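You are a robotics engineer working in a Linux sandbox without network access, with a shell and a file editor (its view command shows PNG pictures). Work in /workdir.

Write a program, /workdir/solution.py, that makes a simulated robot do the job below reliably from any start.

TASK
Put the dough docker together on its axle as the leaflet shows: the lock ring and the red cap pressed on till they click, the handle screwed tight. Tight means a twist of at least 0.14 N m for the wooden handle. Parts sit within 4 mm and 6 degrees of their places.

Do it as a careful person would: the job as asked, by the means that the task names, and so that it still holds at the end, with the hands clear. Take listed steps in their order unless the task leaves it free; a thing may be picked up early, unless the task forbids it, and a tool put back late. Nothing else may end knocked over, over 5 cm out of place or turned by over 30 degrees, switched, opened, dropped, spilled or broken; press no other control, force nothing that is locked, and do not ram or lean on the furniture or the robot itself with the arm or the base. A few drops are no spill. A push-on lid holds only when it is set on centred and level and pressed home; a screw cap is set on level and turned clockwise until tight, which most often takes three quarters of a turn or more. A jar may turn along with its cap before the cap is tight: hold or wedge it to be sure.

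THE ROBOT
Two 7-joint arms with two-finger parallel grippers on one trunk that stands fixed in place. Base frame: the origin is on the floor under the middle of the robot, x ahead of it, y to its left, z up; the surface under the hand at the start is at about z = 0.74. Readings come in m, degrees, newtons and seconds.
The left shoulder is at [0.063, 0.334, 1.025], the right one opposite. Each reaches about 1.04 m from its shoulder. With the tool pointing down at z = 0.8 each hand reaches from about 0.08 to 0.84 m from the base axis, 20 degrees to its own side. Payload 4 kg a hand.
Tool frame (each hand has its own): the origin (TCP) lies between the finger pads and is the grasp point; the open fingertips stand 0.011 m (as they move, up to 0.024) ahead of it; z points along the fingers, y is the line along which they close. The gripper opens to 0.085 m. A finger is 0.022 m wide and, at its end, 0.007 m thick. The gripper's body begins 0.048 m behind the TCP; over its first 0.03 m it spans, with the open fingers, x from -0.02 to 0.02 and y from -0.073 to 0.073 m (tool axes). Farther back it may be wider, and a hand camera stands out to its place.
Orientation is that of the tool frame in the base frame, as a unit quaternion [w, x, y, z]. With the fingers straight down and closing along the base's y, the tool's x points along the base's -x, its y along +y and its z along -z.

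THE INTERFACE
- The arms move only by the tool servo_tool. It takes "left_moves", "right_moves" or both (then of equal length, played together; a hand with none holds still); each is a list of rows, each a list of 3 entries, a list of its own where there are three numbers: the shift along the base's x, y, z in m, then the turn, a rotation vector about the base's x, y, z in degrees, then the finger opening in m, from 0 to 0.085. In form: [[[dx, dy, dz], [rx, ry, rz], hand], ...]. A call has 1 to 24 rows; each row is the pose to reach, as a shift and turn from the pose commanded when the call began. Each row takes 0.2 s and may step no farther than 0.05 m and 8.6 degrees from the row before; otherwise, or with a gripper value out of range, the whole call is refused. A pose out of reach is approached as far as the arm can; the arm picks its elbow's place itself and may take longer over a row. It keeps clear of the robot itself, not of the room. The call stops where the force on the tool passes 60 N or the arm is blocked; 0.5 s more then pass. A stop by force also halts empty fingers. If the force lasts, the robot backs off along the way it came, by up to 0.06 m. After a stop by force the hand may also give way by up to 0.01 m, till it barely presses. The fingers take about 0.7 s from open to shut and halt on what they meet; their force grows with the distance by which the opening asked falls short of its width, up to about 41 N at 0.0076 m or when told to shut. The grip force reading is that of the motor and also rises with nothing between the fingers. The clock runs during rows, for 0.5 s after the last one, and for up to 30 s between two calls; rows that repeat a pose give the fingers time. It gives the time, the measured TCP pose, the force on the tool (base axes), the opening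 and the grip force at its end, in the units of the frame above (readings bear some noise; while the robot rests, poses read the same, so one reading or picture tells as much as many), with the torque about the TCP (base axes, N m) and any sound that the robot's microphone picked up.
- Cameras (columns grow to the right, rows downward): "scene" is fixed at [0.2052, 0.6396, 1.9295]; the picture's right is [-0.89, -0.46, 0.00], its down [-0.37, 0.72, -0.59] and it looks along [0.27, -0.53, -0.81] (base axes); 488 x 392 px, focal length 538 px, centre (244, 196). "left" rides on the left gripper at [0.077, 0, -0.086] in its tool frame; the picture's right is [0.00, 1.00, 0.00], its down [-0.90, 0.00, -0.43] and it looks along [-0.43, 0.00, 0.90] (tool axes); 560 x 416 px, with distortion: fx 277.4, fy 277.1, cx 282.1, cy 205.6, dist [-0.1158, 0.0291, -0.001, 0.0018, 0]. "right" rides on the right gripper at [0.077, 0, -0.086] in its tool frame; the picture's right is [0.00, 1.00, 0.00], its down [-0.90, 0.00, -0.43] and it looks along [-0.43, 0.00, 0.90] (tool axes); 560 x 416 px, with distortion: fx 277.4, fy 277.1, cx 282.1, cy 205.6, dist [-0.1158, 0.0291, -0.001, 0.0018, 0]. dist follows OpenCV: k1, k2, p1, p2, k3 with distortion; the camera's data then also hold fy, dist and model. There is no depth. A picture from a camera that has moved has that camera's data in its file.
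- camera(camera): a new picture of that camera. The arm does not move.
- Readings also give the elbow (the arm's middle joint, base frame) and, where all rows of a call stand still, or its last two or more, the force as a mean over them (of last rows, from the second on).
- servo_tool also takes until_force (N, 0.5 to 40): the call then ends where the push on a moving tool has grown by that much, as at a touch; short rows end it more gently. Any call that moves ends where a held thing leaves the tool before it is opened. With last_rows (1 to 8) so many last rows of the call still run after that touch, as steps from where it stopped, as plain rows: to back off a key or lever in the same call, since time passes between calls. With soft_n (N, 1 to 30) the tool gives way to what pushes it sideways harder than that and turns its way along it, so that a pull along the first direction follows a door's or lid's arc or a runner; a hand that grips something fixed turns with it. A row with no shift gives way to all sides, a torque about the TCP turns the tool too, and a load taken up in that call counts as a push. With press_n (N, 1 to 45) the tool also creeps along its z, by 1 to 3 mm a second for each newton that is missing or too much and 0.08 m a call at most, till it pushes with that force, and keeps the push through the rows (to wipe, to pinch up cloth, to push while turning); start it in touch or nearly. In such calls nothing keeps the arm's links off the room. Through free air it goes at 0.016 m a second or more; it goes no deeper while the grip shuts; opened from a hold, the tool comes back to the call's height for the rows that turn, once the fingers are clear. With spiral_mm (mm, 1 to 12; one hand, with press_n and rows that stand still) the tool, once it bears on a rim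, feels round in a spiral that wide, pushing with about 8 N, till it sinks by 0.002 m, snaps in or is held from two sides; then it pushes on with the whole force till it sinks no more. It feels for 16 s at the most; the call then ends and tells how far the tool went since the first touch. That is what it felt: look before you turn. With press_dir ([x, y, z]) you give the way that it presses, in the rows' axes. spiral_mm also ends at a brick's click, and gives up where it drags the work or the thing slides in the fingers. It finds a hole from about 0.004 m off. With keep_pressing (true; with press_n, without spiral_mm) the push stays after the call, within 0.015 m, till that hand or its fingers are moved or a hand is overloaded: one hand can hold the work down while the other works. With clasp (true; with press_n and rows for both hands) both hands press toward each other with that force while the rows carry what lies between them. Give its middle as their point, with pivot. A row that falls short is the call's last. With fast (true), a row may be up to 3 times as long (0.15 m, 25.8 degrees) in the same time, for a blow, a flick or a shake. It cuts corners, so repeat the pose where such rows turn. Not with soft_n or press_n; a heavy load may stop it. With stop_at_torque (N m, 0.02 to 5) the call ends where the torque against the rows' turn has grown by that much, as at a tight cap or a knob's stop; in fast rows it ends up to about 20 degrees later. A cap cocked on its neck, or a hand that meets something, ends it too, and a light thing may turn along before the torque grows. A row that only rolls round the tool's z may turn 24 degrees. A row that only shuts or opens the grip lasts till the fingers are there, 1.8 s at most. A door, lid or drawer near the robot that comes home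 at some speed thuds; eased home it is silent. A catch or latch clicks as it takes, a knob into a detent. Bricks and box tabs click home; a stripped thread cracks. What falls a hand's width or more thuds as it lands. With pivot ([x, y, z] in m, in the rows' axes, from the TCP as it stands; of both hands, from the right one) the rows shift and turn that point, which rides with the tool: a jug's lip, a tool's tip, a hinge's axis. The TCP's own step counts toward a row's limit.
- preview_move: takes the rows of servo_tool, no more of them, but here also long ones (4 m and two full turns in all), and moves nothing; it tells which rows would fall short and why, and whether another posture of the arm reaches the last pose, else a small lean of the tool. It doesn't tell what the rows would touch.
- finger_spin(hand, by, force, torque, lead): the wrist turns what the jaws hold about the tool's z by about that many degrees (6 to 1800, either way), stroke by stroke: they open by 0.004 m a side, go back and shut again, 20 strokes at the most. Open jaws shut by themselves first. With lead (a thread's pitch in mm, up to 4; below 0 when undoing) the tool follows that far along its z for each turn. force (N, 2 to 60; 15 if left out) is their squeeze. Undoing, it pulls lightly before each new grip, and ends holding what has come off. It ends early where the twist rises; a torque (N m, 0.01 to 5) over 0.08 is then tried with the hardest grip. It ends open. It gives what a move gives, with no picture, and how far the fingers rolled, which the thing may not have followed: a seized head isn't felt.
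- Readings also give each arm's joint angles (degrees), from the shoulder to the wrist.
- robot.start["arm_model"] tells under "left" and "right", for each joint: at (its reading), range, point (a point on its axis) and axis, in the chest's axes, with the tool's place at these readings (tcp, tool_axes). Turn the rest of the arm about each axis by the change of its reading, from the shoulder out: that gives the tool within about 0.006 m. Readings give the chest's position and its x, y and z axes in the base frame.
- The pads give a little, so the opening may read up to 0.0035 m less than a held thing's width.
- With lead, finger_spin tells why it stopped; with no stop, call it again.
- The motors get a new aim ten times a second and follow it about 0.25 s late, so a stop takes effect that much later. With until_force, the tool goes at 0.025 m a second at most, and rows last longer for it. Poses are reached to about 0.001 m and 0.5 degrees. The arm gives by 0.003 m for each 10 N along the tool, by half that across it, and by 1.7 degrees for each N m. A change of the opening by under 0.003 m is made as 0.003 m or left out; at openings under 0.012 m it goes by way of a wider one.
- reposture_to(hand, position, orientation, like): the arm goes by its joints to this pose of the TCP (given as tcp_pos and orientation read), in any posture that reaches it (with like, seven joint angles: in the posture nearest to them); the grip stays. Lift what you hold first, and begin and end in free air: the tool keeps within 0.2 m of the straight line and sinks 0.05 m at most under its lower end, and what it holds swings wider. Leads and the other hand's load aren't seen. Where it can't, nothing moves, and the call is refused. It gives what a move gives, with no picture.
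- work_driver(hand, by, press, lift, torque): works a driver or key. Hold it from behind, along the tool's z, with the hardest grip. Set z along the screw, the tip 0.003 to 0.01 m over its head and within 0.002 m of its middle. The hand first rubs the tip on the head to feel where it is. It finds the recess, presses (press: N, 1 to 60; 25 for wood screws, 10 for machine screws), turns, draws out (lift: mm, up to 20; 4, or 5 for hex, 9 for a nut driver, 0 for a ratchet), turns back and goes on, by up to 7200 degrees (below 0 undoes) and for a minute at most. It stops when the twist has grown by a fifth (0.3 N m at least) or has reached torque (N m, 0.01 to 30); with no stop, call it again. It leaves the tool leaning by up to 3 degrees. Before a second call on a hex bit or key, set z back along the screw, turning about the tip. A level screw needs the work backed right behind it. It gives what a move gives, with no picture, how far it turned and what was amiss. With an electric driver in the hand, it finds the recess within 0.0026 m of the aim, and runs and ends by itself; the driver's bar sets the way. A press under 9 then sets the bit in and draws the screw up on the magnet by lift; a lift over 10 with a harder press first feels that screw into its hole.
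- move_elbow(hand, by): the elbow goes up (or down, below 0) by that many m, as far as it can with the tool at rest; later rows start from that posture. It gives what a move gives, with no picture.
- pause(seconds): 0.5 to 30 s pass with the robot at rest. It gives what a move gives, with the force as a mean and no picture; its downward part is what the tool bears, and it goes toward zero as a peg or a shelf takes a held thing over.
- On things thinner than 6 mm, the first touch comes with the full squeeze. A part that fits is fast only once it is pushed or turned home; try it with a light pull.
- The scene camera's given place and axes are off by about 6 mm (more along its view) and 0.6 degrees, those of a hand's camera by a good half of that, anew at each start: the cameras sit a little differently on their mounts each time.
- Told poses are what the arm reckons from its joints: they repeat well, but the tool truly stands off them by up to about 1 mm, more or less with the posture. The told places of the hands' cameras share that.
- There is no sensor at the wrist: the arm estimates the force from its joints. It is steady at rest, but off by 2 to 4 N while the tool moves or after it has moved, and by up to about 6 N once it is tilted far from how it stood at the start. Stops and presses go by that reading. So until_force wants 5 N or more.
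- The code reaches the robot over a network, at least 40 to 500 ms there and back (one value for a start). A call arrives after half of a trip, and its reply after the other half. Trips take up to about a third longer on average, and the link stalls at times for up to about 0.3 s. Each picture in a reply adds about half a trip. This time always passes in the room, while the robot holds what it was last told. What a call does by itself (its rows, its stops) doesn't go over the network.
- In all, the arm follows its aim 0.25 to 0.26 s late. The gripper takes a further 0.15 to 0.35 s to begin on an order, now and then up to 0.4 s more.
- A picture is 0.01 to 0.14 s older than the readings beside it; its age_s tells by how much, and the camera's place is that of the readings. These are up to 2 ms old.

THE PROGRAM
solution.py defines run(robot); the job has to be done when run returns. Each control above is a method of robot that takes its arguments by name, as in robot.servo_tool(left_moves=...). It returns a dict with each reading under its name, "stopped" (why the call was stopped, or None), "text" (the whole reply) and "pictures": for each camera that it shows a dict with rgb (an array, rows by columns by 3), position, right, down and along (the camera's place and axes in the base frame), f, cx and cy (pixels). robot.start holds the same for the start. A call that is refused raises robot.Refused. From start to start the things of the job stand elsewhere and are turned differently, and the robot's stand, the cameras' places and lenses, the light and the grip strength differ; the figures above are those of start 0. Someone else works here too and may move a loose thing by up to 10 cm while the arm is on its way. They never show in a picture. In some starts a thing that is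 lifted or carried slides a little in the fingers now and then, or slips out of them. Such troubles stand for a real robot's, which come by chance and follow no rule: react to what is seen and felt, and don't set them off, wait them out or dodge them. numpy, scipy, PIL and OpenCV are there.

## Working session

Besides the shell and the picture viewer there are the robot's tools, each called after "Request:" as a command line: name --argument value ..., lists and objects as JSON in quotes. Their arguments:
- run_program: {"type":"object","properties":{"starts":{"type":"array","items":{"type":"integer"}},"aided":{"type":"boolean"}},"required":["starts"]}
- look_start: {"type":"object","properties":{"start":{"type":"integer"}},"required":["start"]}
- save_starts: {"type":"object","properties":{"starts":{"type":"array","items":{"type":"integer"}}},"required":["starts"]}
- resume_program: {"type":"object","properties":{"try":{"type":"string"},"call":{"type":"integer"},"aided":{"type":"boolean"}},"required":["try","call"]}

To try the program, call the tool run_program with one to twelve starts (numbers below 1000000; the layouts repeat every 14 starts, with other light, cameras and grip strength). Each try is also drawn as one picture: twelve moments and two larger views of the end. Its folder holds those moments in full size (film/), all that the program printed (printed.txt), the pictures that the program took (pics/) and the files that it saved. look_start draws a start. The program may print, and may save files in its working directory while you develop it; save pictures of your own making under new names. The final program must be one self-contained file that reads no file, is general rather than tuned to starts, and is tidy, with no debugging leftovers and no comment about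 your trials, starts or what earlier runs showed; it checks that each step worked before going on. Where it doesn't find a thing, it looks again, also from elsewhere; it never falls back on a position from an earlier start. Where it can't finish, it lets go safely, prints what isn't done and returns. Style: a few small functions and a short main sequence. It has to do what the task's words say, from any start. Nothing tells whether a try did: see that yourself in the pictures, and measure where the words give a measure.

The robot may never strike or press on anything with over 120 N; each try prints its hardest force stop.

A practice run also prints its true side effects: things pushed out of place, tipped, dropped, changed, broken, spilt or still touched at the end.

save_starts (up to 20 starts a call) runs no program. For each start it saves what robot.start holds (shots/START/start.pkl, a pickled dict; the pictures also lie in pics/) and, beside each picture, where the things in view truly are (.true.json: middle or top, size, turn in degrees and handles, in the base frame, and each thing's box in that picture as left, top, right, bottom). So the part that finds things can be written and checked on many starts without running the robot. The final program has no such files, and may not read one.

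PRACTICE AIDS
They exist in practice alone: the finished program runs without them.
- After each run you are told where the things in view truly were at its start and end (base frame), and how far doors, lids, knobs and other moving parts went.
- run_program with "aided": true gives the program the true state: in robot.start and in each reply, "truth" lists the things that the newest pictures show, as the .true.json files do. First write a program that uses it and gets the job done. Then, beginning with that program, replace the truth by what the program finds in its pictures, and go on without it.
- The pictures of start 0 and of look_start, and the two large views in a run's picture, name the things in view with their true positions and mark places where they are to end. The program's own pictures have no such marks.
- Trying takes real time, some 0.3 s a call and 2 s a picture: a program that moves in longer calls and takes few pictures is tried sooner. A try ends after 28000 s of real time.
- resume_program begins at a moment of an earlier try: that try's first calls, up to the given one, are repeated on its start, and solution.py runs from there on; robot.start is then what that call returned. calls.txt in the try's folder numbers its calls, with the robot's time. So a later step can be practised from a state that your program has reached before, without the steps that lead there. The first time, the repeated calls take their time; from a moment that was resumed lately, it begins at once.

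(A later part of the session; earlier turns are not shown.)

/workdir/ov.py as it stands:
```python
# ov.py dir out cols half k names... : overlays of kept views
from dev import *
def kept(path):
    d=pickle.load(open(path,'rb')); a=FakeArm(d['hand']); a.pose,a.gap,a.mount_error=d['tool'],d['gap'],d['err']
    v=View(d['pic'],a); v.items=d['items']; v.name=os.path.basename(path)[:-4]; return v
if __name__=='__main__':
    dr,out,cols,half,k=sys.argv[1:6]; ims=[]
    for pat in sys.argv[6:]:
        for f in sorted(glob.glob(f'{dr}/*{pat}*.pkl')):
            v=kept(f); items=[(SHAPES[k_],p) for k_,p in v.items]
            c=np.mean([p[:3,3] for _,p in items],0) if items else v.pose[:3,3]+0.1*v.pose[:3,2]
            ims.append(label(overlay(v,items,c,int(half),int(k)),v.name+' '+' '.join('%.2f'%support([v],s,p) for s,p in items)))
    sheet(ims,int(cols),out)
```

```bash
cd /workdir && cat src/a_geometry.py src/b_shapes.py src/c_fit.py
```

```text
"""Puts the dough docker together on its axle, in the order of its leaflet.

Poses are 4x4 matrices in the base frame, lengths are in m, angles in degrees.
A part's frame lies in its middle, with z along its bore, upward when it is mounted.
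"""
import contextlib
import functools
import itertools

import cv2
import numpy as np
from scipy.optimize import least_squares
from scipy.spatial.transform import Rotation

MM = 0.001
UP = np.array([0.0, 0.0, 1.0])


# ---------------------------------------------------------------- geometry

def frame(axes=np.eye(3), at=(0, 0, 0)):
    pose = np.eye(4)
    pose[:3, :3], pose[:3, 3] = axes, at
    return pose


def turn(degrees):
    return Rotation.from_rotvec(degrees, degrees=True).as_matrix()


def turn_between(start, end):
    """The rotation vector, in base axes, that takes one pose's axes to another's."""
    return Rotation.from_matrix(end[:3, :3] @ start[:3, :3].T).as_rotvec(degrees=True)


def nudged(pose, shift=(0, 0, 0), rotation=(0, 0, 0)):
    return frame(turn(rotation) @ pose[:3, :3], pose[:3, 3] + shift)


def upright(at, yaw=0.0):
    return frame(turn(yaw * UP), at)


def carry(pose, points):
    return np.asarray(points) @ pose[:3, :3].T + pose[:3, 3]


def unit(vectors):
    return vectors / (np.linalg.norm(vectors, axis=-1, keepdims=True) + 1e-12)


def heading(azimuth):
    return np.array([np.cos(np.radians(azimuth)), np.sin(np.radians(azimuth)), 0.0])


def bearing(vector):
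    return np.degrees(np.arctan2(vector[1], vector[0]))


def wrap(angle, period=360):
    return (angle + period / 2) % period - period / 2


def lean(pose):
    """The angle between a pose's z and the vertical."""
    return np.degrees(np.arccos(np.clip(pose[2, 2], -1, 1)))


def upside_down(pose):
    return lean(pose) > 135


def apart(a, b):
    """The level distance between two poses."""
    return np.linalg.norm(a[:2, 3] - b[:2, 3])


def tool_axes(azimuth, tilt, roll=0.0):
    """Fingers down and tilted toward the azimuth, with the camera on that side."""
    return Rotation.from_euler('ZYX', (azimuth, -tilt, roll + 180), degrees=True).as_matrix()


def attitude(tool):
    """The azimuth, tilt and roll of a tool pose."""
    azimuth, pitch, roll = Rotation.from_matrix(tool[:3, :3]).as_euler('ZYX', degrees=True)
    return azimuth, -pitch, wrap(roll - 180)


def between(start, end, step, angle=8):
    """Evenly spaced poses that lead from one pose to another, each a row's step from the last."""
    shift, rotation = end[:3, 3] - start[:3, 3], turn_between(start, end)
    count = 1 + int(max(np.linalg.norm(shift) / step, np.linalg.norm(rotation) / angle))
    return [nudged(start, shift * share, rotation * share) for share in np.arange(1, count + 1) / count]


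def through(poses, step, angle=8):
    return [pose for start, end in zip(poses, poses[1:]) for pose in between(start, end, step, angle)]


# ---------------------------------------------------------------- the hand

def fingertip(gap):
    """How far the fingertips stand ahead of the TCP at this opening."""
    return np.sqrt(0.057 ** 2 - (gap / 2 - 0.005) ** 2) - 0.0325


def hand_boxes(gap):
    """Boxes (low corner, high corner) in the tool frame: eight of the fingers, then the rest."""
    half, tip, linkage = gap / 2, fingertip(gap), 0.063 + 0.12 * gap
    finger = [((-0.011, half, tip - 0.038), (0.011, half + 0.007, tip)),
              ((-0.008, half, tip - 0.045), (0.008, half + 0.012, tip - 0.006)),
              ((-0.020, half, -0.090), (0.020, half + 0.014, tip - 0.039)),
              ((-0.014, half, -0.090), (0.014, half + 0.032, tip - 0.045))]
    other = [((x0, -y1, z0), (x1, -y0, z1)) for (x0, y0, z0), (x1, y1, z1) in finger]
    return np.array(finger + other + [
        ((-0.020, -0.040, -0.100), (0.020, 0.040, -0.048)),
        ((-0.010, -linkage, -0.090), (0.010, linkage, -0.060)),
        ((-0.038, -0.024, -0.340), (0.038, 0.024, -0.100)),
        ((-0.024, -0.038, -0.340), (0.024, 0.038, -0.100)),
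        ((-0.055, -0.016, -0.120), (-0.028, 0.016, -0.082)),
        ((0.040, -0.016, -0.122), (0.100, 0.016, -0.082)),
        ((0.035, -0.047, -0.170), (0.084, 0.047, -0.138))])


def box_points(box, spacing):
    """A grid of points on the faces of a box."""
    sides = [np.linspace(a, b, 2 + int((b - a) / spacing)) for a, b in zip(*box)]
    grid = np.stack(np.meshgrid(*sides), -1).reshape(-1, 3)
    return grid[((grid == box[0]) | (grid == box[1])).any(1)]


@functools.lru_cache
def hand_points(*gaps):
    """Points on the fingers at these openings, and on the rest of the hand."""
    fingers = [box_points(box, 0.006) for gap in gaps for box in hand_boxes(gap)[:8]]
    return np.vstack(fingers), np.vstack([box_points(box, 0.012) for box in hand_boxes(max(gaps))[8:]])


# ---------------------------------------------------------------- the parts

def polar(radii, angles):
    return np.stack([radii * np.cos(np.radians(angles)), radii * np.sin(np.radians(angles))], -1)


def circle(width):
    return polar(width / 2, np.arange(0, 360, 10))


def square(width, rounding=0.0):
    corners = np.repeat(np.arange(45, 360, 90), 4 if rounding else 1)
    arcs = corners + np.tile([-45, -15, 15, 45] if rounding else [0], 4)
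    return polar((width / 2 - rounding) * np.sqrt(2), corners) + polar(rounding, arcs)


def star(width, root):
    angles = (np.arange(0, 360, 30)[:, None] + [-10.5, -1.8, 1.8, 10.5]).ravel()
    return polar(np.tile([root, width, width, root], 12) / 2, angles)


def polygon_edges(polygon, outward, low, high):
    """Points along a prism's edges: place, direction, and the normals of the two faces there."""
    sides = np.roll(polygon, -1, 0) - polygon
    along = np.c_[unit(sides), np.zeros(len(sides))]
    normals = outward * np.cross(along, UP)
    for i, (corner, side) in enumerate(zip(polygon, sides)):
        count = max(1, round(np.linalg.norm(side) / 1.5))
        for share, (z, face) in itertools.product((np.arange(count) + 0.5) / count, ((low, -UP), (high, UP))):
            yield np.r_[corner + share * side, z], along[i], normals[i], face
        if outward > 0 and np.cross(along[i - 1], along[i])[2] > 0:
            for z in np.arange(low + 1, high, 2.0):
                yield np.r_[corner, z], UP, normals[i - 1], normals[i]


def radius_table(polygon):
    """A polygon's distance from its middle, for each degree from -180 on."""
    if polygon is None:
        return np.zeros(361)
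    rim = np.linspace(polygon, np.roll(polygon, -1, 0), 60, endpoint=False).reshape(-1, 2)
    return np.interp(np.arange(-180, 181), bearing(rim.T), np.hypot(*rim.T), period=360)


class Shape:
    """A stack of prisms, each (outline, bore, low, high) in mm, and the colour it is told by."""

    def __init__(self, colour, *prisms, by_face=False):
        self.colour, self.by_face = colour, by_face
        edges = [edge for outline, bore, low, high in prisms
                 for polygon, outward in ((outline, 1), (bore, -1)) if polygon is not None
                 for edge in polygon_edges(polygon, outward, low, high)]
        self.points, self.along, self.side, self.face = np.array(edges).transpose(1, 0, 2)
        self.points = self.points * MM
        self.solids = [(radius_table(outline) * MM, radius_table(bore) * MM, low * MM, high * MM)
                       for outline, bore, low, high in prisms]
        self.radius = np.hypot(*self.points.T[:2]).max()
        self.height = np.ptp(self.points[:, 2])

    def contains(self, points):
        x, y, z = np.moveaxis(points, -1, 0)
        radius, angle = np.hypot(x, y), np.rint(bearing((x, y)) + 180).astype(int)
        return np.any([(z > low) & (z < high) & (radius < outer[angle]) & (radius >= inner[angle])
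                       for outer, inner, low, high in self.solids], 0)

    def edges_from(self, eye):
        """The points of the silhouette (or, from afar, of the nearer rim), their direction and their outward way."""
        sight = unit(eye - self.points)
        side_seen, face_seen = (sight * self.side).sum(1) > 0, (sight * self.face).sum(1) > 0
        afar = np.linalg.norm(eye) > 0.16  # so not in the hand
        if afar and self.by_face and abs(unit(eye)[2]) > 0.45:
            keep = face_seen & (self.face[:, 2] != 0)
            return self.points[keep], self.along[keep], self.side[keep]
        shaded = (afar and self.colour == 'dark') & ((self.side * self.points).sum(1) < 0)  # a dark part's bore
        keep = np.flatnonzero((side_seen != face_seen) & ~shaded)
        outward = unit(self.side + self.face)[keep]
        steps = np.geomspace(0.001, self.height + 2 * self.radius, 16)
        rays = (self.points[keep] + 0.0002 * outward)[:, None] + sight[keep, None] * np.r_[steps, -steps][:, None]
        free = ~self.contains(rays).any(1)
        return self.points[keep[free]], self.along[keep[free]], outward[free]


SHAPES = {
    'collar': Shape('brass', (circle(19.6), None, -3.7, 3.7)),
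    'core': Shape('dark', (circle(31.6), None, -52.5, -47.5), (square(16), None, -47.5, 52.5)),
    'wheel': Shape('white', (star(55.6, 34), square(17), -5, 5), by_face=True),
    'spacer': Shape('red', (circle(31.6), square(17), -5, 5)),
    'lock ring': Shape('dark', (circle(38.4), square(17), -4.5, 4.5)),
    'handle': Shape('wood', (square(20, 4), None, -38.5, -37), (square(24, 4), None, -37, 29),
                    (square(20, 4), None, 29, 31.5), (circle(9.5), None, 31.5, 38.5)),
    'cap': Shape('red', (circle(22), None, -8.5, 3.5), (circle(17), None, 3.5, 6.5), (circle(9), None, 6.5, 8.5)),
    'stub': Shape('wood', (square(24, 4), None, -22, 0)),
    'tip': Shape('steel', (circle(7.6), None, -1, 0)),
}
NEEDED = {'collar': 2, 'core': 1, 'wheel': 5, 'spacer': 4, 'lock ring': 1, 'handle': 1, 'cap': 1}
WIDTHS = {'collar': 0.020, 'core': 0.016, 'wheel': 0.056, 'spacer': 0.032, 'lock ring': 0.039,
          'handle': 0.024, 'cap': 0.022}
TALL = ('core', 'handle')


# ---------------------------------------------------------------- fitting shapes to pictures

# How the logarithms of red, green and blue change from the wood around to a thing of each colour.
COLOURS = {'red': (1.0, -1.4, 0.4), 'brass': (-0.5, 1.4, -0.9), 'white': (-0.3, 0.0, 0.9),
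           'dark': (-1.6, 0.0, 1.1), 'wood': (2.0, 0.2, -1.6), 'steel': (-1.3, 0.0, 1.8)}
BY_HUE = ['wood']  # too glossy for their edges to show in brightness


def sample(image, pixels):
    return cv2.remap(image, pixels.astype(np.float32), None, cv2.INTER_LINEAR, borderMode=cv2.BORDER_REPLICATE)


class View:
    """A picture of a hand's camera, and the part of it that the hand itself doesn't hide."""

    def __init__(self, picture, arm):
        self.arm, self.lens, self.tool, self.gap = arm, picture, arm.pose, arm.gap
        self.rgb = cv2.GaussianBlur(picture['rgb'].astype(np.float32), (0, 0), 0.6)
        axes = np.transpose([picture['right'], picture['down'], picture['along']])
        self.told = frame(Rotation.from_matrix(axes).as_matrix(), picture['position'])
        self.mask_hand()

    @property
    def pose(self):
        return self.told @ self.arm.mount_error

    def unmask(self):
        self.clear = np.pad(np.ones(np.subtract(self.rgb.shape[:2], 6), np.uint8), 3)

    def mask_hand(self):
        self.unmask()
        for box in hand_boxes(self.gap)[:9]:
            self.hide(carry(self.tool, np.maximum(box_points(box, 0.01), (-1, -1, -0.06))))

    def hide(self, points):
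        """Leaves out the part of the picture that a body with these points covers."""
        hull = cv2.convexHull(np.rint(self.project(points)).astype(np.int32))
        cv2.fillConvexPoly(self.clear, hull, 0)
        cv2.polylines(self.clear, [hull], True, 0, 4)

    def project(self, points):
        pose, lens = self.pose, self.lens
        local = (points - pose[:3, 3]) @ pose[:3, :3]
        x, y = np.moveaxis(np.clip(local[..., :2] / np.maximum(local[..., 2:], 1e-3), -2, 2), -1, 0)
        k1, k2, p1, p2, k3 = lens['dist']
        r2 = x * x + y * y
        gain = 1 + r2 * (k1 + r2 * (k2 + r2 * k3))
        return np.stack([lens['cx'] + lens['f'] * (x * gain + 2 * p1 * x * y + p2 * (r2 + 2 * x * x)),
                         lens['cy'] + lens['fy'] * (y * gain + 2 * p2 * x * y + p1 * (r2 + 2 * y * y))], -1)

    def shows(self, pixels):
        columns, rows = np.moveaxis(np.clip(pixels, 0, np.array(self.clear.shape[::-1]) - 1).astype(int), -1, 0)
        return self.clear[rows, columns] > 0

    def pixels_per_metre(self, point):
        return self.lens['f'] / max((point - self.pose[:3, 3]) @ self.pose[:3, 2], 0.02)


def match_edges(view, shape, pose, reach):
    """Looks up to `reach` pixels to both sides of the shape's edges for an edge of its colour.

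    Gives the edge points, how their pixels cross the edge as they move, how far off the
    found edges lie (pixels) and how clear they are (0 to 1)."""
    points, along, outward = shape.edges_from(carry(np.linalg.inv(pose), view.pose[:3, 3]))
    points, along, outward = carry(pose, points), along @ pose[:3, :3].T, outward @ pose[:3, :3].T
    pixels = view.project(points)
    seen = view.shows(pixels)
    if not seen.any():
        return np.zeros((0, 3)), np.zeros((0, 3)), np.zeros(0), np.zeros(0)
    points, along, outward, pixels = points[seen], along[seen], outward[seen], pixels[seen]
    motion = (view.project(points[:, None] + 1e-4 * np.eye(3)) - pixels[:, None]) / 1e-4
    normal = unit(np.einsum('ni,nij->nj', along, motion))[:, ::-1] * (1, -1)
    normal *= np.sign(np.einsum('ni,nij,nj->n', outward, motion, normal))[:, None]
    steps = np.arange(-np.ceil(2 * reach) - 4, np.ceil(2 * reach) + 5) / 2
    profile = sample(view.rgb, pixels[:, None] + steps[:, None] * normal[:, None])
    tint = np.log(profile + 12) @ COLOURS[shape.colour]
    contrast = np.maximum(tint[:, :-6] - tint[:, 6:], 0)
    clarity = np.minimum(contrast / 0.3, 1)[:, 1:-1]
    slope = np.linalg.norm(profile[:, 2:] - profile[:, :-2], axis=2)[:, 2:-2]
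    if shape.colour in BY_HUE:
        slope = contrast
    before, here, after = slope[:, :-2], slope[:, 1:-1], slope[:, 2:]
    merit = (here >= np.maximum(before, after)) * np.sqrt(here) * clarity * np.exp(-(steps[4:-4] / reach) ** 2)
    best = np.arange(len(points)), merit.argmax(1)
    finer = 0.25 * (after - before)[best] / np.maximum((2 * here - before - after)[best], 1e-3)
    offset = steps[4:-4][best[1]] + np.clip(finer, -0.25, 0.25)
    return points, np.einsum('nij,nj->ni', motion, normal), offset, clarity[best] * (merit[best] > 0)


def edge_terms(view, shape, pose, slack):
    """Weighted equations for the shift and turn of a shape that is off by about `slack`."""
    scale = view.pixels_per_metre(pose[:3, 3])
    reach = max(1.5, slack * scale)
    points, crossing, offset, clarity = match_edges(view, shape, pose, reach)
    weight = np.sqrt(clarity / (1 + (offset / (0.4 * reach)) ** 2) * min(1, 0.0015 * scale / 3))
    terms = np.c_[crossing, np.cross(points - pose[:3, 3], crossing) * np.pi / 180]
    return terms * weight[:, None], offset * weight


def fit(views, shape, pose, freedom, slack=0.003, shares=(1, 1, 0.6, 0.6, 0.3, 0.3, 0, 0)):
    """The pose that best fits the pictures; `freedom` is how far it may shift along and turn about x, y and z."""
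    guess, stiffness = pose, np.diag(np.power(freedom, -2.0))
    for share in shares:
        terms, offsets = map(np.concatenate, zip(*(edge_terms(v, shape, pose, slack * share) for v in views)))
        moved = np.r_[pose[:3, 3] - guess[:3, 3], turn_between(guess, pose)]
        step = np.linalg.solve(terms.T @ terms + stiffness, terms.T @ offsets - stiffness @ moved)
        pose = nudged(pose, step[:3], step[3:])
    return pose


def support(views, shape, pose, slack=0.0):
    """The share of the shape's edges that the pictures show where the pose puts them."""
    found = []
    for view in views:
        near = max(2.0 if shape.colour in BY_HUE else 1.3, slack * view.pixels_per_metre(pose[:3, 3]))
        _, _, offset, clarity = match_edges(view, shape, pose, 1.5 * near)
        found.extend(clarity * np.exp(-(offset / near) ** 2))
    return sum(found) / max(len(found), 20)
```

```bash
cd /workdir && grep -n -i -E "spacer|push" runs/026_start44/log.txt | cut -c1-330 | head -70
```

```text
5:[26] found [('lock ring', [0.73, 0.473, 0.757], 0, np.float64(0.97)), ('wheel', [0.758, 0.157, 0.757], 0, np.float64(0.93)), ('cap', [0.613, 0.064, 0.761], 0, np.float64(0.93)), ('collar', [0.557, 0.09, 0.756], 0, np.float64(0.92)), ('collar', [0.504, 0.119, 0.756], 0, np.float64(0.91)), ('handle', [0.707, -0.014, 0.764], 90, 
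46:[144] found [('spacer', [0.847, -0.156, 0.754], 41, np.float64(0.85)), ('spacer', [0.724, -0.174, 0.757], 0, np.float64(0.82))]
47:[149] confirm spacer [-0.6  0.5  0. ] [ 0.  -0.  -0.8] [0.93]
48:[153] picked spacer l t 327.7 z 0.7783 err [-0.4 -0.6 -0. ] att [-76.  37.  -0.] F [2.4, 1.2, 3.2] M [-0.09, 0.33, -0.23] Mz -0.02 gap 0.032 q [-12, 62, -25, 75, -23, 40, 95]  
49:[156] held spacer ref 0.0 slid 0.0 [-0.1 -0.5  0. ] -0.6 0.82 
52:[162] held spacer ref 0.0 slid 0.0 [-0.5  0.  -0. ] -0.0 0.8 
56:[169] inspect spacer -2.4 0.86 [-0.1  0.2] others [] 
67:[190] confirm spacer [-0.3 -0.2  0. ] [-0.  -0.   0.5] [0.87]
68:[194] picked spacer r t 395.0 z 0.7794 err [0.  0.4 0.1] att [19. 27.  0.] F [-0.1, 3.8, 1.1] M [-0.61, 0.01, -0.11] Mz -0.16 gap 0.032 q [14, 46, -6, 100, 26, 7, -23]  
69:[196] held spacer ref 0.0 slid 0.0 [ 0.1 -0.8  0. ] -0.4 0.76 
73:[203] inspect spacer 0.3 0.96 [-0.5  0.2] others [(14, 0.39)] 
83:[224] confirm spacer [-0.9 -0.3  0. ] [-0.   0.   1.4] [0.85]
84:[228] picked spacer r t 452.6 z 0.7792 err [ 0.3  0.2 -0.1] att [14. 27.  0.] F [0.2, 2.5, 0.3] M [-0.29, -0.06, -0.04] Mz -0.10 gap 0.032 q [8, 52, -8, 87, 20, 16, -15]  
85:[230] held spacer ref 0.0 slid 0.0 [ 0.7 -0.6  0. ] -0.5 0.84 
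89:[237] inspect spacer -0.1 0.93 [-0.2 -0.3] others [(9, 0.5)] 
99:[260] pushed r t 513.8 z 0.7782 err [ 0.4  0.6 -0.3] att [-87.   0.  30.] F [-0.7, 4.4, -0.4] M [-0.6, -0.14, -0.11] Mz -0.21 gap 0.0 q [20, 68, 16, 50, -13, 34, -95]  
100:[268] found [('spacer', [0.861, -0.156, 0.745], 0, np.float64(0.83))]
102:Setback: the spacer can be neither gripped nor pushed.
103:[278] found [('spacer', [0.861, -0.156, 0.745], 0, np.float64(0.81))]
105:Setback: the spacer can be neither gripped nor pushed.
108:[290] found [('spacer', [0.861, -0.156, 0.745], 0, np.float64(0.84))]
113:[314] found [('lock ring', [0.73, 0.473, 0.757], 0, np.float64(0.97)), ('cap', [0.613, 0.064, 0.761], 0, np.float64(0.91)), ('handle', [0.583, -0.179, 0.764], 90, np.float64(0.9)), ('collar', [0.504, 0.119, 0.761], 40, np.float64(0.87)), ('wheel', [0.642, 0.483, 0.755], 22, np.float64(0.82)), ('spacer', [0.859, -0.156, 0.744
115:Setback: the spacer can be neither gripped nor pushed.
117:[325] found [('spacer', [0.861, -0.156, 0.745], 0, np.float64(0.8))]
119:Setback: the spacer can be neither gripped nor pushed.
120:[335] found [('spacer', [0.861, -0.156, 0.745], 2, np.float64(0.84))]
126:[360] found [('lock ring', [0.729, 0.473, 0.757], 0, np.float64(0.95)), ('handle', [0.583, -0.179, 0.764], 90, np.float64(0.92)), ('collar', [0.504, 0.119, 0.756], 0, np.float64(0.91)), ('cap', [0.613, 0.064, 0.761], 0, np.float64(0.88)), ('wheel', [0.642, 0.482, 0.755], 21, np.float64(0.83)), ('spacer', [0.859, -0.156, 0.74
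128:Setback: the spacer can be neither gripped nor pushed.
130:[371] found [('spacer', [0.86, -0.156, 0.746], 2, np.float64(0.86))]
132:Setback: the spacer can be neither gripped nor pushed.
133:[381] found [('spacer', [0.861, -0.156, 0.745], 1, np.float64(0.86))]
138:[405] found [('lock ring', [0.729, 0.473, 0.757], 0, np.float64(0.96)), ('handle', [0.583, -0.179, 0.764], 90, np.float64(0.9)), ('cap', [0.613, 0.064, 0.761], 0, np.float64(0.86)), ('collar', [0.504, 0.119, 0.761], 39, np.float64(0.85)), ('wheel', [0.642, 0.482, 0.755], 22, np.float64(0.82)), ('spacer', [0.859, -0.156, 0.74
140:Setback: the spacer can be neither gripped nor pushed.
142:[416] found [('spacer', [0.86, -0.156, 0.745], 2, np.float64(0.86))]
144:Setback: the spacer can be neither gripped nor pushed.
145:[426] found [('spacer', [0.86, -0.156, 0.745], 2, np.float64(0.86))]
150:[450] found [('lock ring', [0.73, 0.473, 0.757], 0, np.float64(0.97)), ('cap', [0.613, 0.064, 0.761], 0, np.float64(0.9)), ('handle', [0.583, -0.179, 0.764], 90, np.float64(0.89)), ('collar', [0.504, 0.119, 0.761], 40, np.float64(0.88)), ('wheel', [0.642, 0.483, 0.755], 21, np.float64(0.83)), ('spacer', [0.859, -0.156, 0.745
152:Setback: the spacer can be neither gripped nor pushed.
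154:[461] found [('spacer', [0.861, -0.156, 0.745], 1, np.float64(0.86))]
156:Setback: the spacer can be neither gripped nor pushed.
157:Not done, because of too many setbacks. Still to be fitted: spacer, wheel, lock ring, collar, handle, cap.
```

```bash
cd /workdir && cat src/d_find.py; sed -n 1,6p runs/026_start44/log.txt | cut -c1-1500; ls runs/026_start44/pics | sed -n 1,200p | tr '\n' ' ' | cut -c1-1800
```

```text
# ---------------------------------------------------------------- the bench

TABLE_Z, BOARD_Z, BLOCK_Z, STUB_Z, TIP_Z = 0.740, 0.752, 0.803, 0.827, 0.961
POST_Z, STUD_Z = 0.940, 1.026  # the tops of the mounted core and handle
# The leaflet's order, and the height at which each part's lower face ends.
STEPS = [('collar', STUB_Z), ('core', 0.835), ('wheel', 0.840), ('spacer', 0.850), ('wheel', 0.860),
         ('spacer', 0.870), ('wheel', 0.880), ('spacer', 0.890), ('wheel', 0.900), ('spacer', 0.910),
         ('wheel', 0.920), ('lock ring', 0.931), ('collar', POST_Z), ('handle', 0.949), ('cap', 1.019)]
CORNER, EXTENT, CELL = np.array([0.0, -0.85]), np.array([1.1, 1.7]), 0.002
GRID = CORNER + np.moveaxis(np.mgrid[:EXTENT[0]:CELL, :EXTENT[1]:CELL], 0, -1)
# The table, the board and what is fixed to it, around the axle.
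TABLE = np.array([(-0.42, -0.57), (0.30, -0.57), (0.30, 0.57), (-0.42, 0.57)])
BOARD = np.array([(-0.180, -0.399), (0.140, -0.399), (0.140, 0.399), (-0.180, 0.399)])
PEGS = ((0.070, -0.120), (-0.012, -0.120))
LEAFLET_FOOT, LEAFLET_HALF, LEAFLET_SLOPE = 0.141, 0.211, 1.96


class Relief:
    """How high things stand at each place, in cells of a millimetre."""

    def __init__(self, heights=None):
        self.heights = np.full(np.rint(EXTENT / MM).astype(int), TABLE_Z, np.float32) if heights is None else heights

    def add(self, points, top=None):
        """Raises the hull of the points to their highest one, or to `top`."""
        cells = np.rint((points[:, :2] - CORNER) / MM).astype(np.int32)
        inside = cv2.fillConvexPoly(np.zeros(self.heights.shape, np.uint8), cv2.convexHull(cells[:, ::-1].copy()), 1)
        np.maximum(self.heights, top or points[:, 2].max(), out=self.heights, where=inside > 0)

    def grown(self, margin):
        """The relief with every outline widened by the margin."""
        kernel = cv2.getStructuringElement(cv2.MORPH_ELLIPSE, (5, 5))
        return Relief(cv2.dilate(self.heights, kernel, iterations=round(margin / MM / 2)))

    def headroom(self, points):
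        """How far the lowest of the points stays above what is under it."""
        cells = np.clip(np.rint((points[..., :2] - CORNER) / MM).astype(int), 0, np.array(self.heights.shape) - 1)
        return (points[..., 2] - self.heights[cells[..., 0], cells[..., 1]]).min(-1)


def laid_out(board, outline):
    return carry(board, np.c_[outline, np.zeros(len(outline))])


def column(pose, outline, low, high):
    """The corners of an upright prism around a pose."""
    return np.array([(x, y, z) for x, y, _ in laid_out(pose, outline) for z in (low, high)])


def beyond(board, rectangle, at):
    """How far a place lies outside the far, left, near and right side of a rectangle."""
    local = (at - board[:2, 3]) @ board[:2, :2]
    return np.concatenate([local - rectangle[2], rectangle[0] - local], -1)


def bench_relief(board):
    """The table, the board, its block and pegs, the leaflet, and the room beyond the table."""
    relief = Relief()
    relief.add(laid_out(board, BOARD), BOARD_Z)
    relief.add(laid_out(board, square(0.066)), BLOCK_Z)
    relief.add(laid_out(board, square(0.026)), STUB_Z)
    for peg in PEGS:
        relief.add(laid_out(board, circle(0.008) + peg), BOARD_Z + 0.02)
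    for behind in np.arange(0, 0.16, 0.004):
        strip = [(LEAFLET_FOOT + x, y) for x in (behind, 0.2) for y in (-LEAFLET_HALF, LEAFLET_HALF)]
        relief.add(laid_out(board, strip), BOARD_Z + behind * LEAFLET_SLOPE)
    return relief


# ---------------------------------------------------------------- finding things

LEVEL = (0.01, 0.01, 0.0001, 0.01, 0.01, 20)
FREE = (0.01, 0.01, 0.005, 15, 15, 15)
OVERTURNED = frame(turn([180, 0, 0]))


class Thing:
    def __init__(self, kind, pose, quality=0.0):
        self.kind, self.pose, self.quality, self.shape = kind, pose, quality, SHAPES[kind]
        self.level = abs(wrap(lean(pose), 90)) < 5 if kind in TALL else abs(wrap(lean(pose), 180)) < 2
        self.examined = False  # from near by, and from several sides

    @property
    def points(self):
        return carry(self.pose, self.shape.points)

    @property
    def bottom(self):
        return self.points[:, 2].min()

    @property
    def top(self):
        return self.points[:, 2].max()

    def overlaps(self, other):
        hulls = [cv2.convexHull(thing.points[:, :2].astype(np.float32) / MM) for thing in (self, other)]
        return cv2.intersectConvexConvex(*hulls)[0] > 0.4 * min(map(cv2.contourArea, hulls))


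def colour_maps(views, z):
    """How strongly each cell of the level plane at z shows each colour, as a mean over the pictures."""
    sums, count = dict.fromkeys(COLOURS, np.zeros(GRID.shape[:2])), 0.2
    for view in views:
        pixels = view.project(np.dstack([GRID, np.full(GRID.shape[:2], z)]))
        seen = view.shows(pixels)
        logs = np.log(sample(view.rgb, pixels) + 12)
        logs[~seen] = np.median(logs[seen], 0) if seen.any() else 3
        around = cv2.medianBlur((80 * (logs - 2.45)).astype(np.uint8), 51) / 80 + 2.456
        maps = {colour: (logs - around) @ weights for colour, weights in COLOURS.items()}
        maps['wood'] = maps['wood'] - np.maximum(maps['red'], 0) - 2 * np.maximum(maps['brass'] - 0.1, 0)
        sums, count = {c: sums[c] + seen * np.clip(maps[c], -0.2, 0.6) for c in maps}, count + seen
    return {colour: (total / count).astype(np.float32) for colour, total in sums.items()}


def likeness(strength, points):
    """How well the hull of the points, seen from above, matches a colour map around each cell."""
    hull = cv2.convexHull(np.rint(0.8 * points[:, 1::-1] / CELL + 40).astype(np.int32))
    inside = cv2.fillConvexPoly(np.zeros((81, 81), np.float32), hull, 1)
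    rim = cv2.dilate(inside, np.ones((11, 11))) - cv2.dilate(inside, np.ones((3, 3)))
    return cv2.filter2D(strength, -1, cv2.GaussianBlur(inside / inside.sum() - rim / rim.sum(), (0, 0), 1.5))


def peaks(score, least):
    """The cells where a score is highest within 2 cm, the best first."""
    cells = np.argwhere((score >= cv2.dilate(score, np.ones((19, 19)))) & (score > least))
    return sorted(map(tuple, cells), key=lambda cell: -score[cell])


def views_of(views, point, count=5):
    """The pictures that show a point from nearest by."""
    showing = [v for v in views if v.shows(v.project(point + 0.01 * np.r_[np.eye(3), -np.eye(3)])).all()]
    return sorted(showing, key=lambda view: np.linalg.norm(view.pose[:3, 3] - point))[:count]


def spin_to_fit(views, kind, pose):
    """The pose turned about its own z so that its square and its spikes match best."""
    if kind in ('collar', 'cap') or (kind in TALL and lean(pose) > 45):
        return pose
    turned = [pose @ upright((0, 0, 0), yaw) for yaw in np.arange(0, 90, 6 if kind == 'wheel' else 15)]
    return max(turned, key=lambda p: support(views, SHAPES[kind], p, 0.002))


def settle(views, kind, pose, freedom, slack=0.004):
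    """The thing fitted near a rough pose whose turn about its own z isn't known."""
    for _ in range(2):
        pose = fit(views, SHAPES[kind], spin_to_fit(views[:3], kind, pose), freedom, slack)
    return Thing(kind, pose, np.mean(sorted(support([view], SHAPES[kind], pose) for view in views)[-3:]))


def tipped(tilt, azimuth):
    return turn(azimuth * UP) @ turn([0, tilt, 0])


def resting(kind, axes, at, floor):
    return frame(axes, (*at, floor - (SHAPES[kind].points @ axes[2]).min()))


def likely_poses(kind, axes, at, board):
    """How a part may rest at a place: on the board or the table, or leaning on the board's edge."""
    out, radius = beyond(board, BOARD, at), SHAPES[kind].radius
    poses = [resting(kind, axes, at, BOARD_Z if out.max() < 0.004 else TABLE_Z)]
    if lean(axes) > 45:
        along = 0.008 * heading(bearing(axes[:, 2])) if kind in TALL else 0.004 * np.cross(axes[:, 2], UP)
        return [nudged(poses[0], steps * along, yaw * UP) for yaw in (0, 180) for steps in range(-2, 3)]
    if kind not in TALL and -0.004 < out.max() < radius:
        tilt = np.degrees(np.arctan2(BOARD_Z - TABLE_Z, radius))
        poses.append(resting(kind, tipped(tilt, bearing(board[:, 0]) + 90 * out.argmax()), at, TABLE_Z))
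    return poses


def best_fit(views, kind, poses, unusual=False):
    """The best fit from the most promising of some rough poses, set onto the surface that it all but touches."""
    if len(poses) > 4:
        poses = [fit(views[:3], SHAPES[kind], pose, LEVEL, 0.004, shares=(1, 1, 0.6, 0.3)) for pose in poses]
        poses.sort(key=lambda pose: -support(views[:3], SHAPES[kind], pose, 0.002))
    best = max((settle(views, kind, pose, LEVEL if Thing(kind, pose).level else FREE) for pose in poses[:4]),
               key=lambda thing: thing.quality + 0.05 * thing.level)
    drop = min(TABLE_Z - best.bottom, BOARD_Z - best.bottom, key=abs)
    doubt = 0.15 * unusual + 0.06 * max(0, 3 - len(views))
    return Thing(kind, nudged(best.pose, drop * UP) if abs(drop) < 0.005 else best.pose, best.quality - doubt)


def is_overturned_cap(views, thing):
    """Whether what was taken for the cap's dome is dark in the middle, and so is its open end."""
    if thing.kind != 'cap' or lean(thing.pose) > 45:
        return False
    rings = carry(thing.pose, [np.c_[circle(width), np.full(36, thing.shape.height / 2)] for width in (0.004, 0.016)])
    middle, rim = np.mean([sample(view.rgb, view.project(rings))[..., 0].mean(1) for view in views], 0)
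    log('bore', thing.pose[:3, 3], round(lean(thing.pose)), round(thing.quality, 2), round(middle / rim, 2)) if thing.quality > 0.62 else 0  #D
    return middle < 0.8 * rim


def identify(views, kind, axes, at, board):
    """The part of a kind that fits best at a place; a ring that fits poorly may be tipped up."""
    poses = likely_poses(kind, axes, at, board)
    thing = best_fit(views, kind, poses, unusual=kind not in TALL and lean(axes) > 45)
    if kind not in TALL and thing.quality < 0.8:
        others = [resting(kind, tipped(tilt, azimuth), at, Thing(kind, poses[0]).bottom)
                  for tilt in (30, 60, 89) for azimuth in range(0, 360, 30)]
        thing = max(thing, best_fit(views, kind, others, unusual=True), key=lambda thing: thing.quality)
    if is_overturned_cap(views, thing):
        return best_fit(views, kind, [pose @ OVERTURNED for pose in poses])
    return thing


def clearest(things):
    """The things by falling quality, without those that lie where a clearer one does."""
    chosen = []
    for thing in sorted(things, key=lambda thing: -thing.quality - 0.15 * thing.examined):
        if not any(thing.overlaps(other) for other in chosen):
            chosen.append(thing)
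    return chosen


def postures(kind):
    """How a kind is looked for: the axes it may have, how high over the board, and in how many pictures at least."""
    yield [np.eye(3)], 0.008, 1
    on_side = [tipped(94.4 if kind == 'core' else 90, azimuth) for azimuth in range(0, 180, 15)]
    if kind in TALL:
        yield on_side, 0.008, 1
    if kind == 'wheel':  # on edge, it looks from one side like any bright edge
        yield [axes @ turn(15 * UP) for axes in on_side], 0.028, 3


def search(views, board, kinds, around=None):
    """The loose parts of these kinds that the pictures show, the clearest first."""
    maps, found = functools.lru_cache(lambda height: colour_maps(views, BOARD_Z + height)), []
    on_table = beyond(board, TABLE, GRID).max(-1) < 0
    on_table &= bench_relief(board).heights[::round(CELL / MM), ::round(CELL / MM)] < BOARD_Z + 0.03
    if around is not None:
        on_table &= np.linalg.norm(GRID - around[:2], axis=-1) < 0.14
    for kind in kinds:
        shape = SHAPES[kind]
        for ways, height, fewest in postures(kind):
            scores = np.array([likeness(maps(height)[shape.colour], shape.points @ axes.T) for axes in ways])
            for cell in peaks(scores.max(0) * on_table, 0.08)[:NEEDED[kind] + 6]:
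                near = views_of(views, np.r_[GRID[cell], BOARD_Z])
                if len(near) >= fewest:
                    found.append(identify(near, kind, ways[scores[:, cell[0], cell[1]].argmax()], GRID[cell], board))
    return clearest([thing for thing in found if thing.quality > 0.45])


def find_board(views, stack):
    """The board's frame: under the axle, with x toward the leaflet. None if the axle isn't seen."""
    last = stack[-1] if stack else Thing('stub', upright(STUB_Z * UP))
    topmost = last if last.top > TIP_Z else Thing('tip', upright(TIP_Z * UP))
    strength, found = colour_maps(views, last.top - 0.006)[last.shape.colour], []
    for cell in peaks(likeness(strength, last.shape.points), 0.03):
        near = views_of(views, np.r_[GRID[cell], last.top])
        if len(near) > (1 if stack else 2) and len(found) < 8:
            low = settle(near, last.kind, upright((*GRID[cell], last.pose[2, 3])), LEVEL)
            high = settle(near, topmost.kind, upright((*low.pose[:2, 3], topmost.pose[2, 3])), LEVEL, 0.003)
            found.append((low.quality * high.quality, *low.pose[:2, 3]))
    quality, x, y = max(found, default=(0, 0, 0))
    rim = np.linspace(BOARD, np.roll(BOARD, -1, 0), 40, endpoint=False)[3:-2]
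    outward = 0.004 * np.array([(0, -1), (1, 0), (0, 1), (-1, 0)])

    def contrast(board):
        total = 0
        for view in views:
            pixels = np.array([view.project(laid_out(board, (rim + way).reshape(-1, 2))) for way in (-outward, outward)])
            inner, outer = np.log(sample(view.rgb, pixels) + 12) @ (-1, 0, 1)
            total += np.clip(inner - outer, -0.1, 0.1)[view.shows(pixels).all(0)].sum()
        return total

    yaws = np.arange(-40, 40, 0.25)
    scores = np.convolve([contrast(upright((x, y, BOARD_Z), yaw)) for yaw in yaws], np.hanning(9), 'same')
    return upright((x, y, BOARD_Z), yaws[scores.argmax()]) if quality > 0.08 else None


def calibrate(views):
    """Finds how each camera really sits on its hand, from flat parts seen from many sides."""
    marks, sightings = [], []
    for view in views:
        maps = colour_maps([view], BOARD_Z + 0.008)
        for kind in ('wheel', 'spacer'):
            shape = SHAPES[kind]
            for cell in peaks(likeness(maps[shape.colour], shape.points), 0.15):
                thing = settle([view], kind, upright((*GRID[cell], BOARD_Z + shape.height / 2)), LEVEL)
                if thing.quality < 0.7:
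                    continue
                at = thing.pose[:3, 3]
                same = [i for i, mark in enumerate(marks) if np.linalg.norm(mark - at) < 0.028]
                if not same:
                    marks.append(at)
                sightings.append((view, same[0] if same else len(marks) - 1, view.project(at)))
    arms = list({view.arm.name: view.arm for view in views}.values())
    marks, spread = np.reshape(marks, (-1, 3)), np.tile([0.005] * 3 + [0.5] * 3, len(arms))

    def misses(unknowns):
        errors, shifts = unknowns[:len(spread)], unknowns[len(spread):].reshape(-1, 2) * MM
        for arm, error in zip(arms, (errors * spread).reshape(-1, 6)):
            arm.mount_error = frame(turn(error[3:]), error[:3])
        places = marks + np.c_[shifts, np.zeros(len(marks))]
        return np.r_[np.ravel([view.project(places[i]) - pixel for view, i, pixel in sightings]), 0.3 * errors]

    best = least_squares(misses, np.zeros(len(spread) + 2 * len(marks)), loss='soft_l1', f_scale=0.3)
    misses(best.x)
    log('calibrated', len(sightings), np.median(np.abs(misses(best.x))).round(2), (best.x[:len(spread)] * spread * np.tile([1000] * 3 + [1] * 3, len(arms))).round(1))  #D
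    for view in views:
        view.mask_hand()


[15] drifted l t 42.8 z 1.0798 err [-0.2  0.8 -0.2] att [19.  4. -0.] F [0.3, 0.0, 1.4] M [-0.08, -0.05, 0.01] Mz -0.02 gap 0.0851 q [-5, 18, 20, 79, -7, 80, 6]  
[26] calibrated 44 0.11 [ 4.7 -4.  -4.3  0.  -0.   0.1 -0.1 -0.6  9.6 -0.1  0.1 -0.2]
[26] board (array([0.6867, 0.0794]), np.float64(3.5))
[26] bore [0.6125 0.0637 0.7605] 0 0.93 1.12
[26] found [('lock ring', [0.73, 0.473, 0.757], 0, np.float64(0.97)), ('wheel', [0.758, 0.157, 0.757], 0, np.float64(0.93)), ('cap', [0.613, 0.064, 0.761], 0, np.float64(0.93)), ('collar', [0.557, 0.09, 0.756], 0, np.float64(0.92)), ('collar', [0.504, 0.119, 0.756], 0, np.float64(0.91)), ('handle', [0.707, -0.014, 0.764], 90, np.float64(0.91)), ('wheel', [0.638, 0.276, 0.757], 0, np.float64(0.9)), ('core', [0.753, 0.062, 0.805], 0, np.float64(0.89)), ('wheel', [0.732, 0.402, 0.757], 0, np.float64(0.89)), ('spacer', [0.651, -0.134, 0.757], 0, np.float64(0.89)), ('spacer', [0.847, -0.156, 0.755], 44, np.float64(0.88)), ('spacer', [0.691, 0.14, 0.757], 0, np.float64(0.87)), ('wheel', [0.651, 0.395, 0.757], 0, np.float64(0.86)), ('spacer', [0.725, -0.174, 0.757], 0, np.float64(0.84)), ('wheel', [0.642, 0.482, 0.755], 22, np.float64(0.82)), ('wheel', [0.963, 0.352, 0.768], 79, np.float64(0.46))]
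[27] drifted r t 91.7 z 1.0798 err [ 0.   0.1 -0.2] att [-19.   4.   0.] F [1.2, 2.5, -0.2] M [-0.22, 0.1, 0.06] Mz -0.08 gap 0.0851 q [-6, 18, 19, 79, -7, 80, 6]  
000_left.json 000_left.png 000_right.json 000_right.png 000_scene.json 000_scene.png 008_left.json 008_left.png 011_left.json 011_left.png 013_left.json 013_left.png 016_left.json 016_left.png 018_left.json 018_left.png 023_right.json 023_right.png 026_right.json 026_right.png 028_right.json 028_right.png 031_right.json 031_right.png 033_right.json 033_right.png 042_left.json 042_left.png 061_right.json 061_right.png 063_right.json 063_right.png 066_right.json 066_right.png 075_right.json 075_right.png 090_right.json 090_right.png 092_right.json 092_right.png 094_right.json 094_right.png 103_left.json 103_left.png 110_left.json 110_left.png 118_left.json 118_left.png 121_left.json 121_left.png 128_left.json 128_left.png 137_left.json 137_left.png 139_left.json 139_left.png 141_left.json 141_left.png 144_left.json 144_left.png 147_left.json 147_left.png 155_left.json 155_left.png 163_left.json 163_left.png 167_right.json 167_right.png 169_right.json 169_right.png 171_right.json 171_right.png 176_left.json 176_left.png 184_left.json 184_left.png 191_left.json 191_left.png 198_left.json 198_left.png 201_left.json 201_left.png 208_left.json 208_left.png 216_left.json 216_left.png 221_right.json 221_right.png 228_right.json 228_right.png 235_right.json 235_right.png 239_left.json 239_left.png 246_left.json 246_left.png 253_left.json 253_left.png 258_right.json 258_right.png 264_right.json 264_right.png 272_right.json 272_right.png 276_left.json 276_left.png 283_left.json 283_left.png 291_left.json 291_left.png 301_right.json 301_right.png 303_right.json 303_right.png 305_right.json 305_right.png 311_right.json 311_right.png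 313_right.json 313_right.png 315_right.json 315_right.png 323_right.json 323_right.png 326_right.json 326_right.png 328_right.json 328_right.png 332_left
```

```bash
cd /workdir && cat raw.py | head -30; python3 - <<'E'
from PIL import Image
fs=['167_right','169_right','171_right','301_right','303_right','305_right']
ims=[Image.open(f'runs/026_start44/pics/{f}.png') for f in fs]
W,H=ims[0].size
m=Image.new('RGB',(3*W,2*H))
for i,im in enumerate(ims): m.paste(im,((i%3)*W,(i//3)*H))
m.save('v/m44.png')
E
grep -n -E "pushed|spacer.*0.8[45]" runs/021_start30/printed.txt | cut -c1-400 | head
```

```text
# raw.py out cols half k files... : plain crops of kept views around the item
from ov import *
out,cols,half,k=sys.argv[1:5]; ims=[]
for f in sys.argv[5:]:
    v=kept(f); ims.append(label(overlay(v,[],v.items[0][1][:3,3],int(half),int(k)),f[5:].replace('_start','s')[:-4]))
sheet(ims,int(cols),out)
4:[26] found [('cap', [0.614, 0.063, 0.76], 0, np.float64(0.93)), ('collar', [0.559, 0.09, 0.756], 0, np.float64(0.93)), ('collar', [0.506, 0.119, 0.756], 0, np.float64(0.91)), ('core', [0.755, 0.062, 0.804], 0, np.float64(0.9)), ('wheel', [0.734, 0.402, 0.757], 0, np.float64(0.89)), ('wheel', [0.76, 0.156, 0.757], 0, np.float64(0.88)), ('spacer', [0.848, -0.157, 0.753], 46, np.float64(0.87)), ('s
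45:[149] found [('spacer', [0.848, -0.157, 0.755], 40, np.float64(0.83)), ('spacer', [0.726, -0.175, 0.757], 0, np.float64(0.8))]
52:[169] inspect spacer -4.3 0.91 [-0.1  0.4] others [] | est-true [ 2.1 -1.  -4.3] tilt 0 z [0.85, 0.86]
63:[192] confirm spacer [-1.2 -0.4  0. ] [ 0.  -0.   0.2] [0.85]
```

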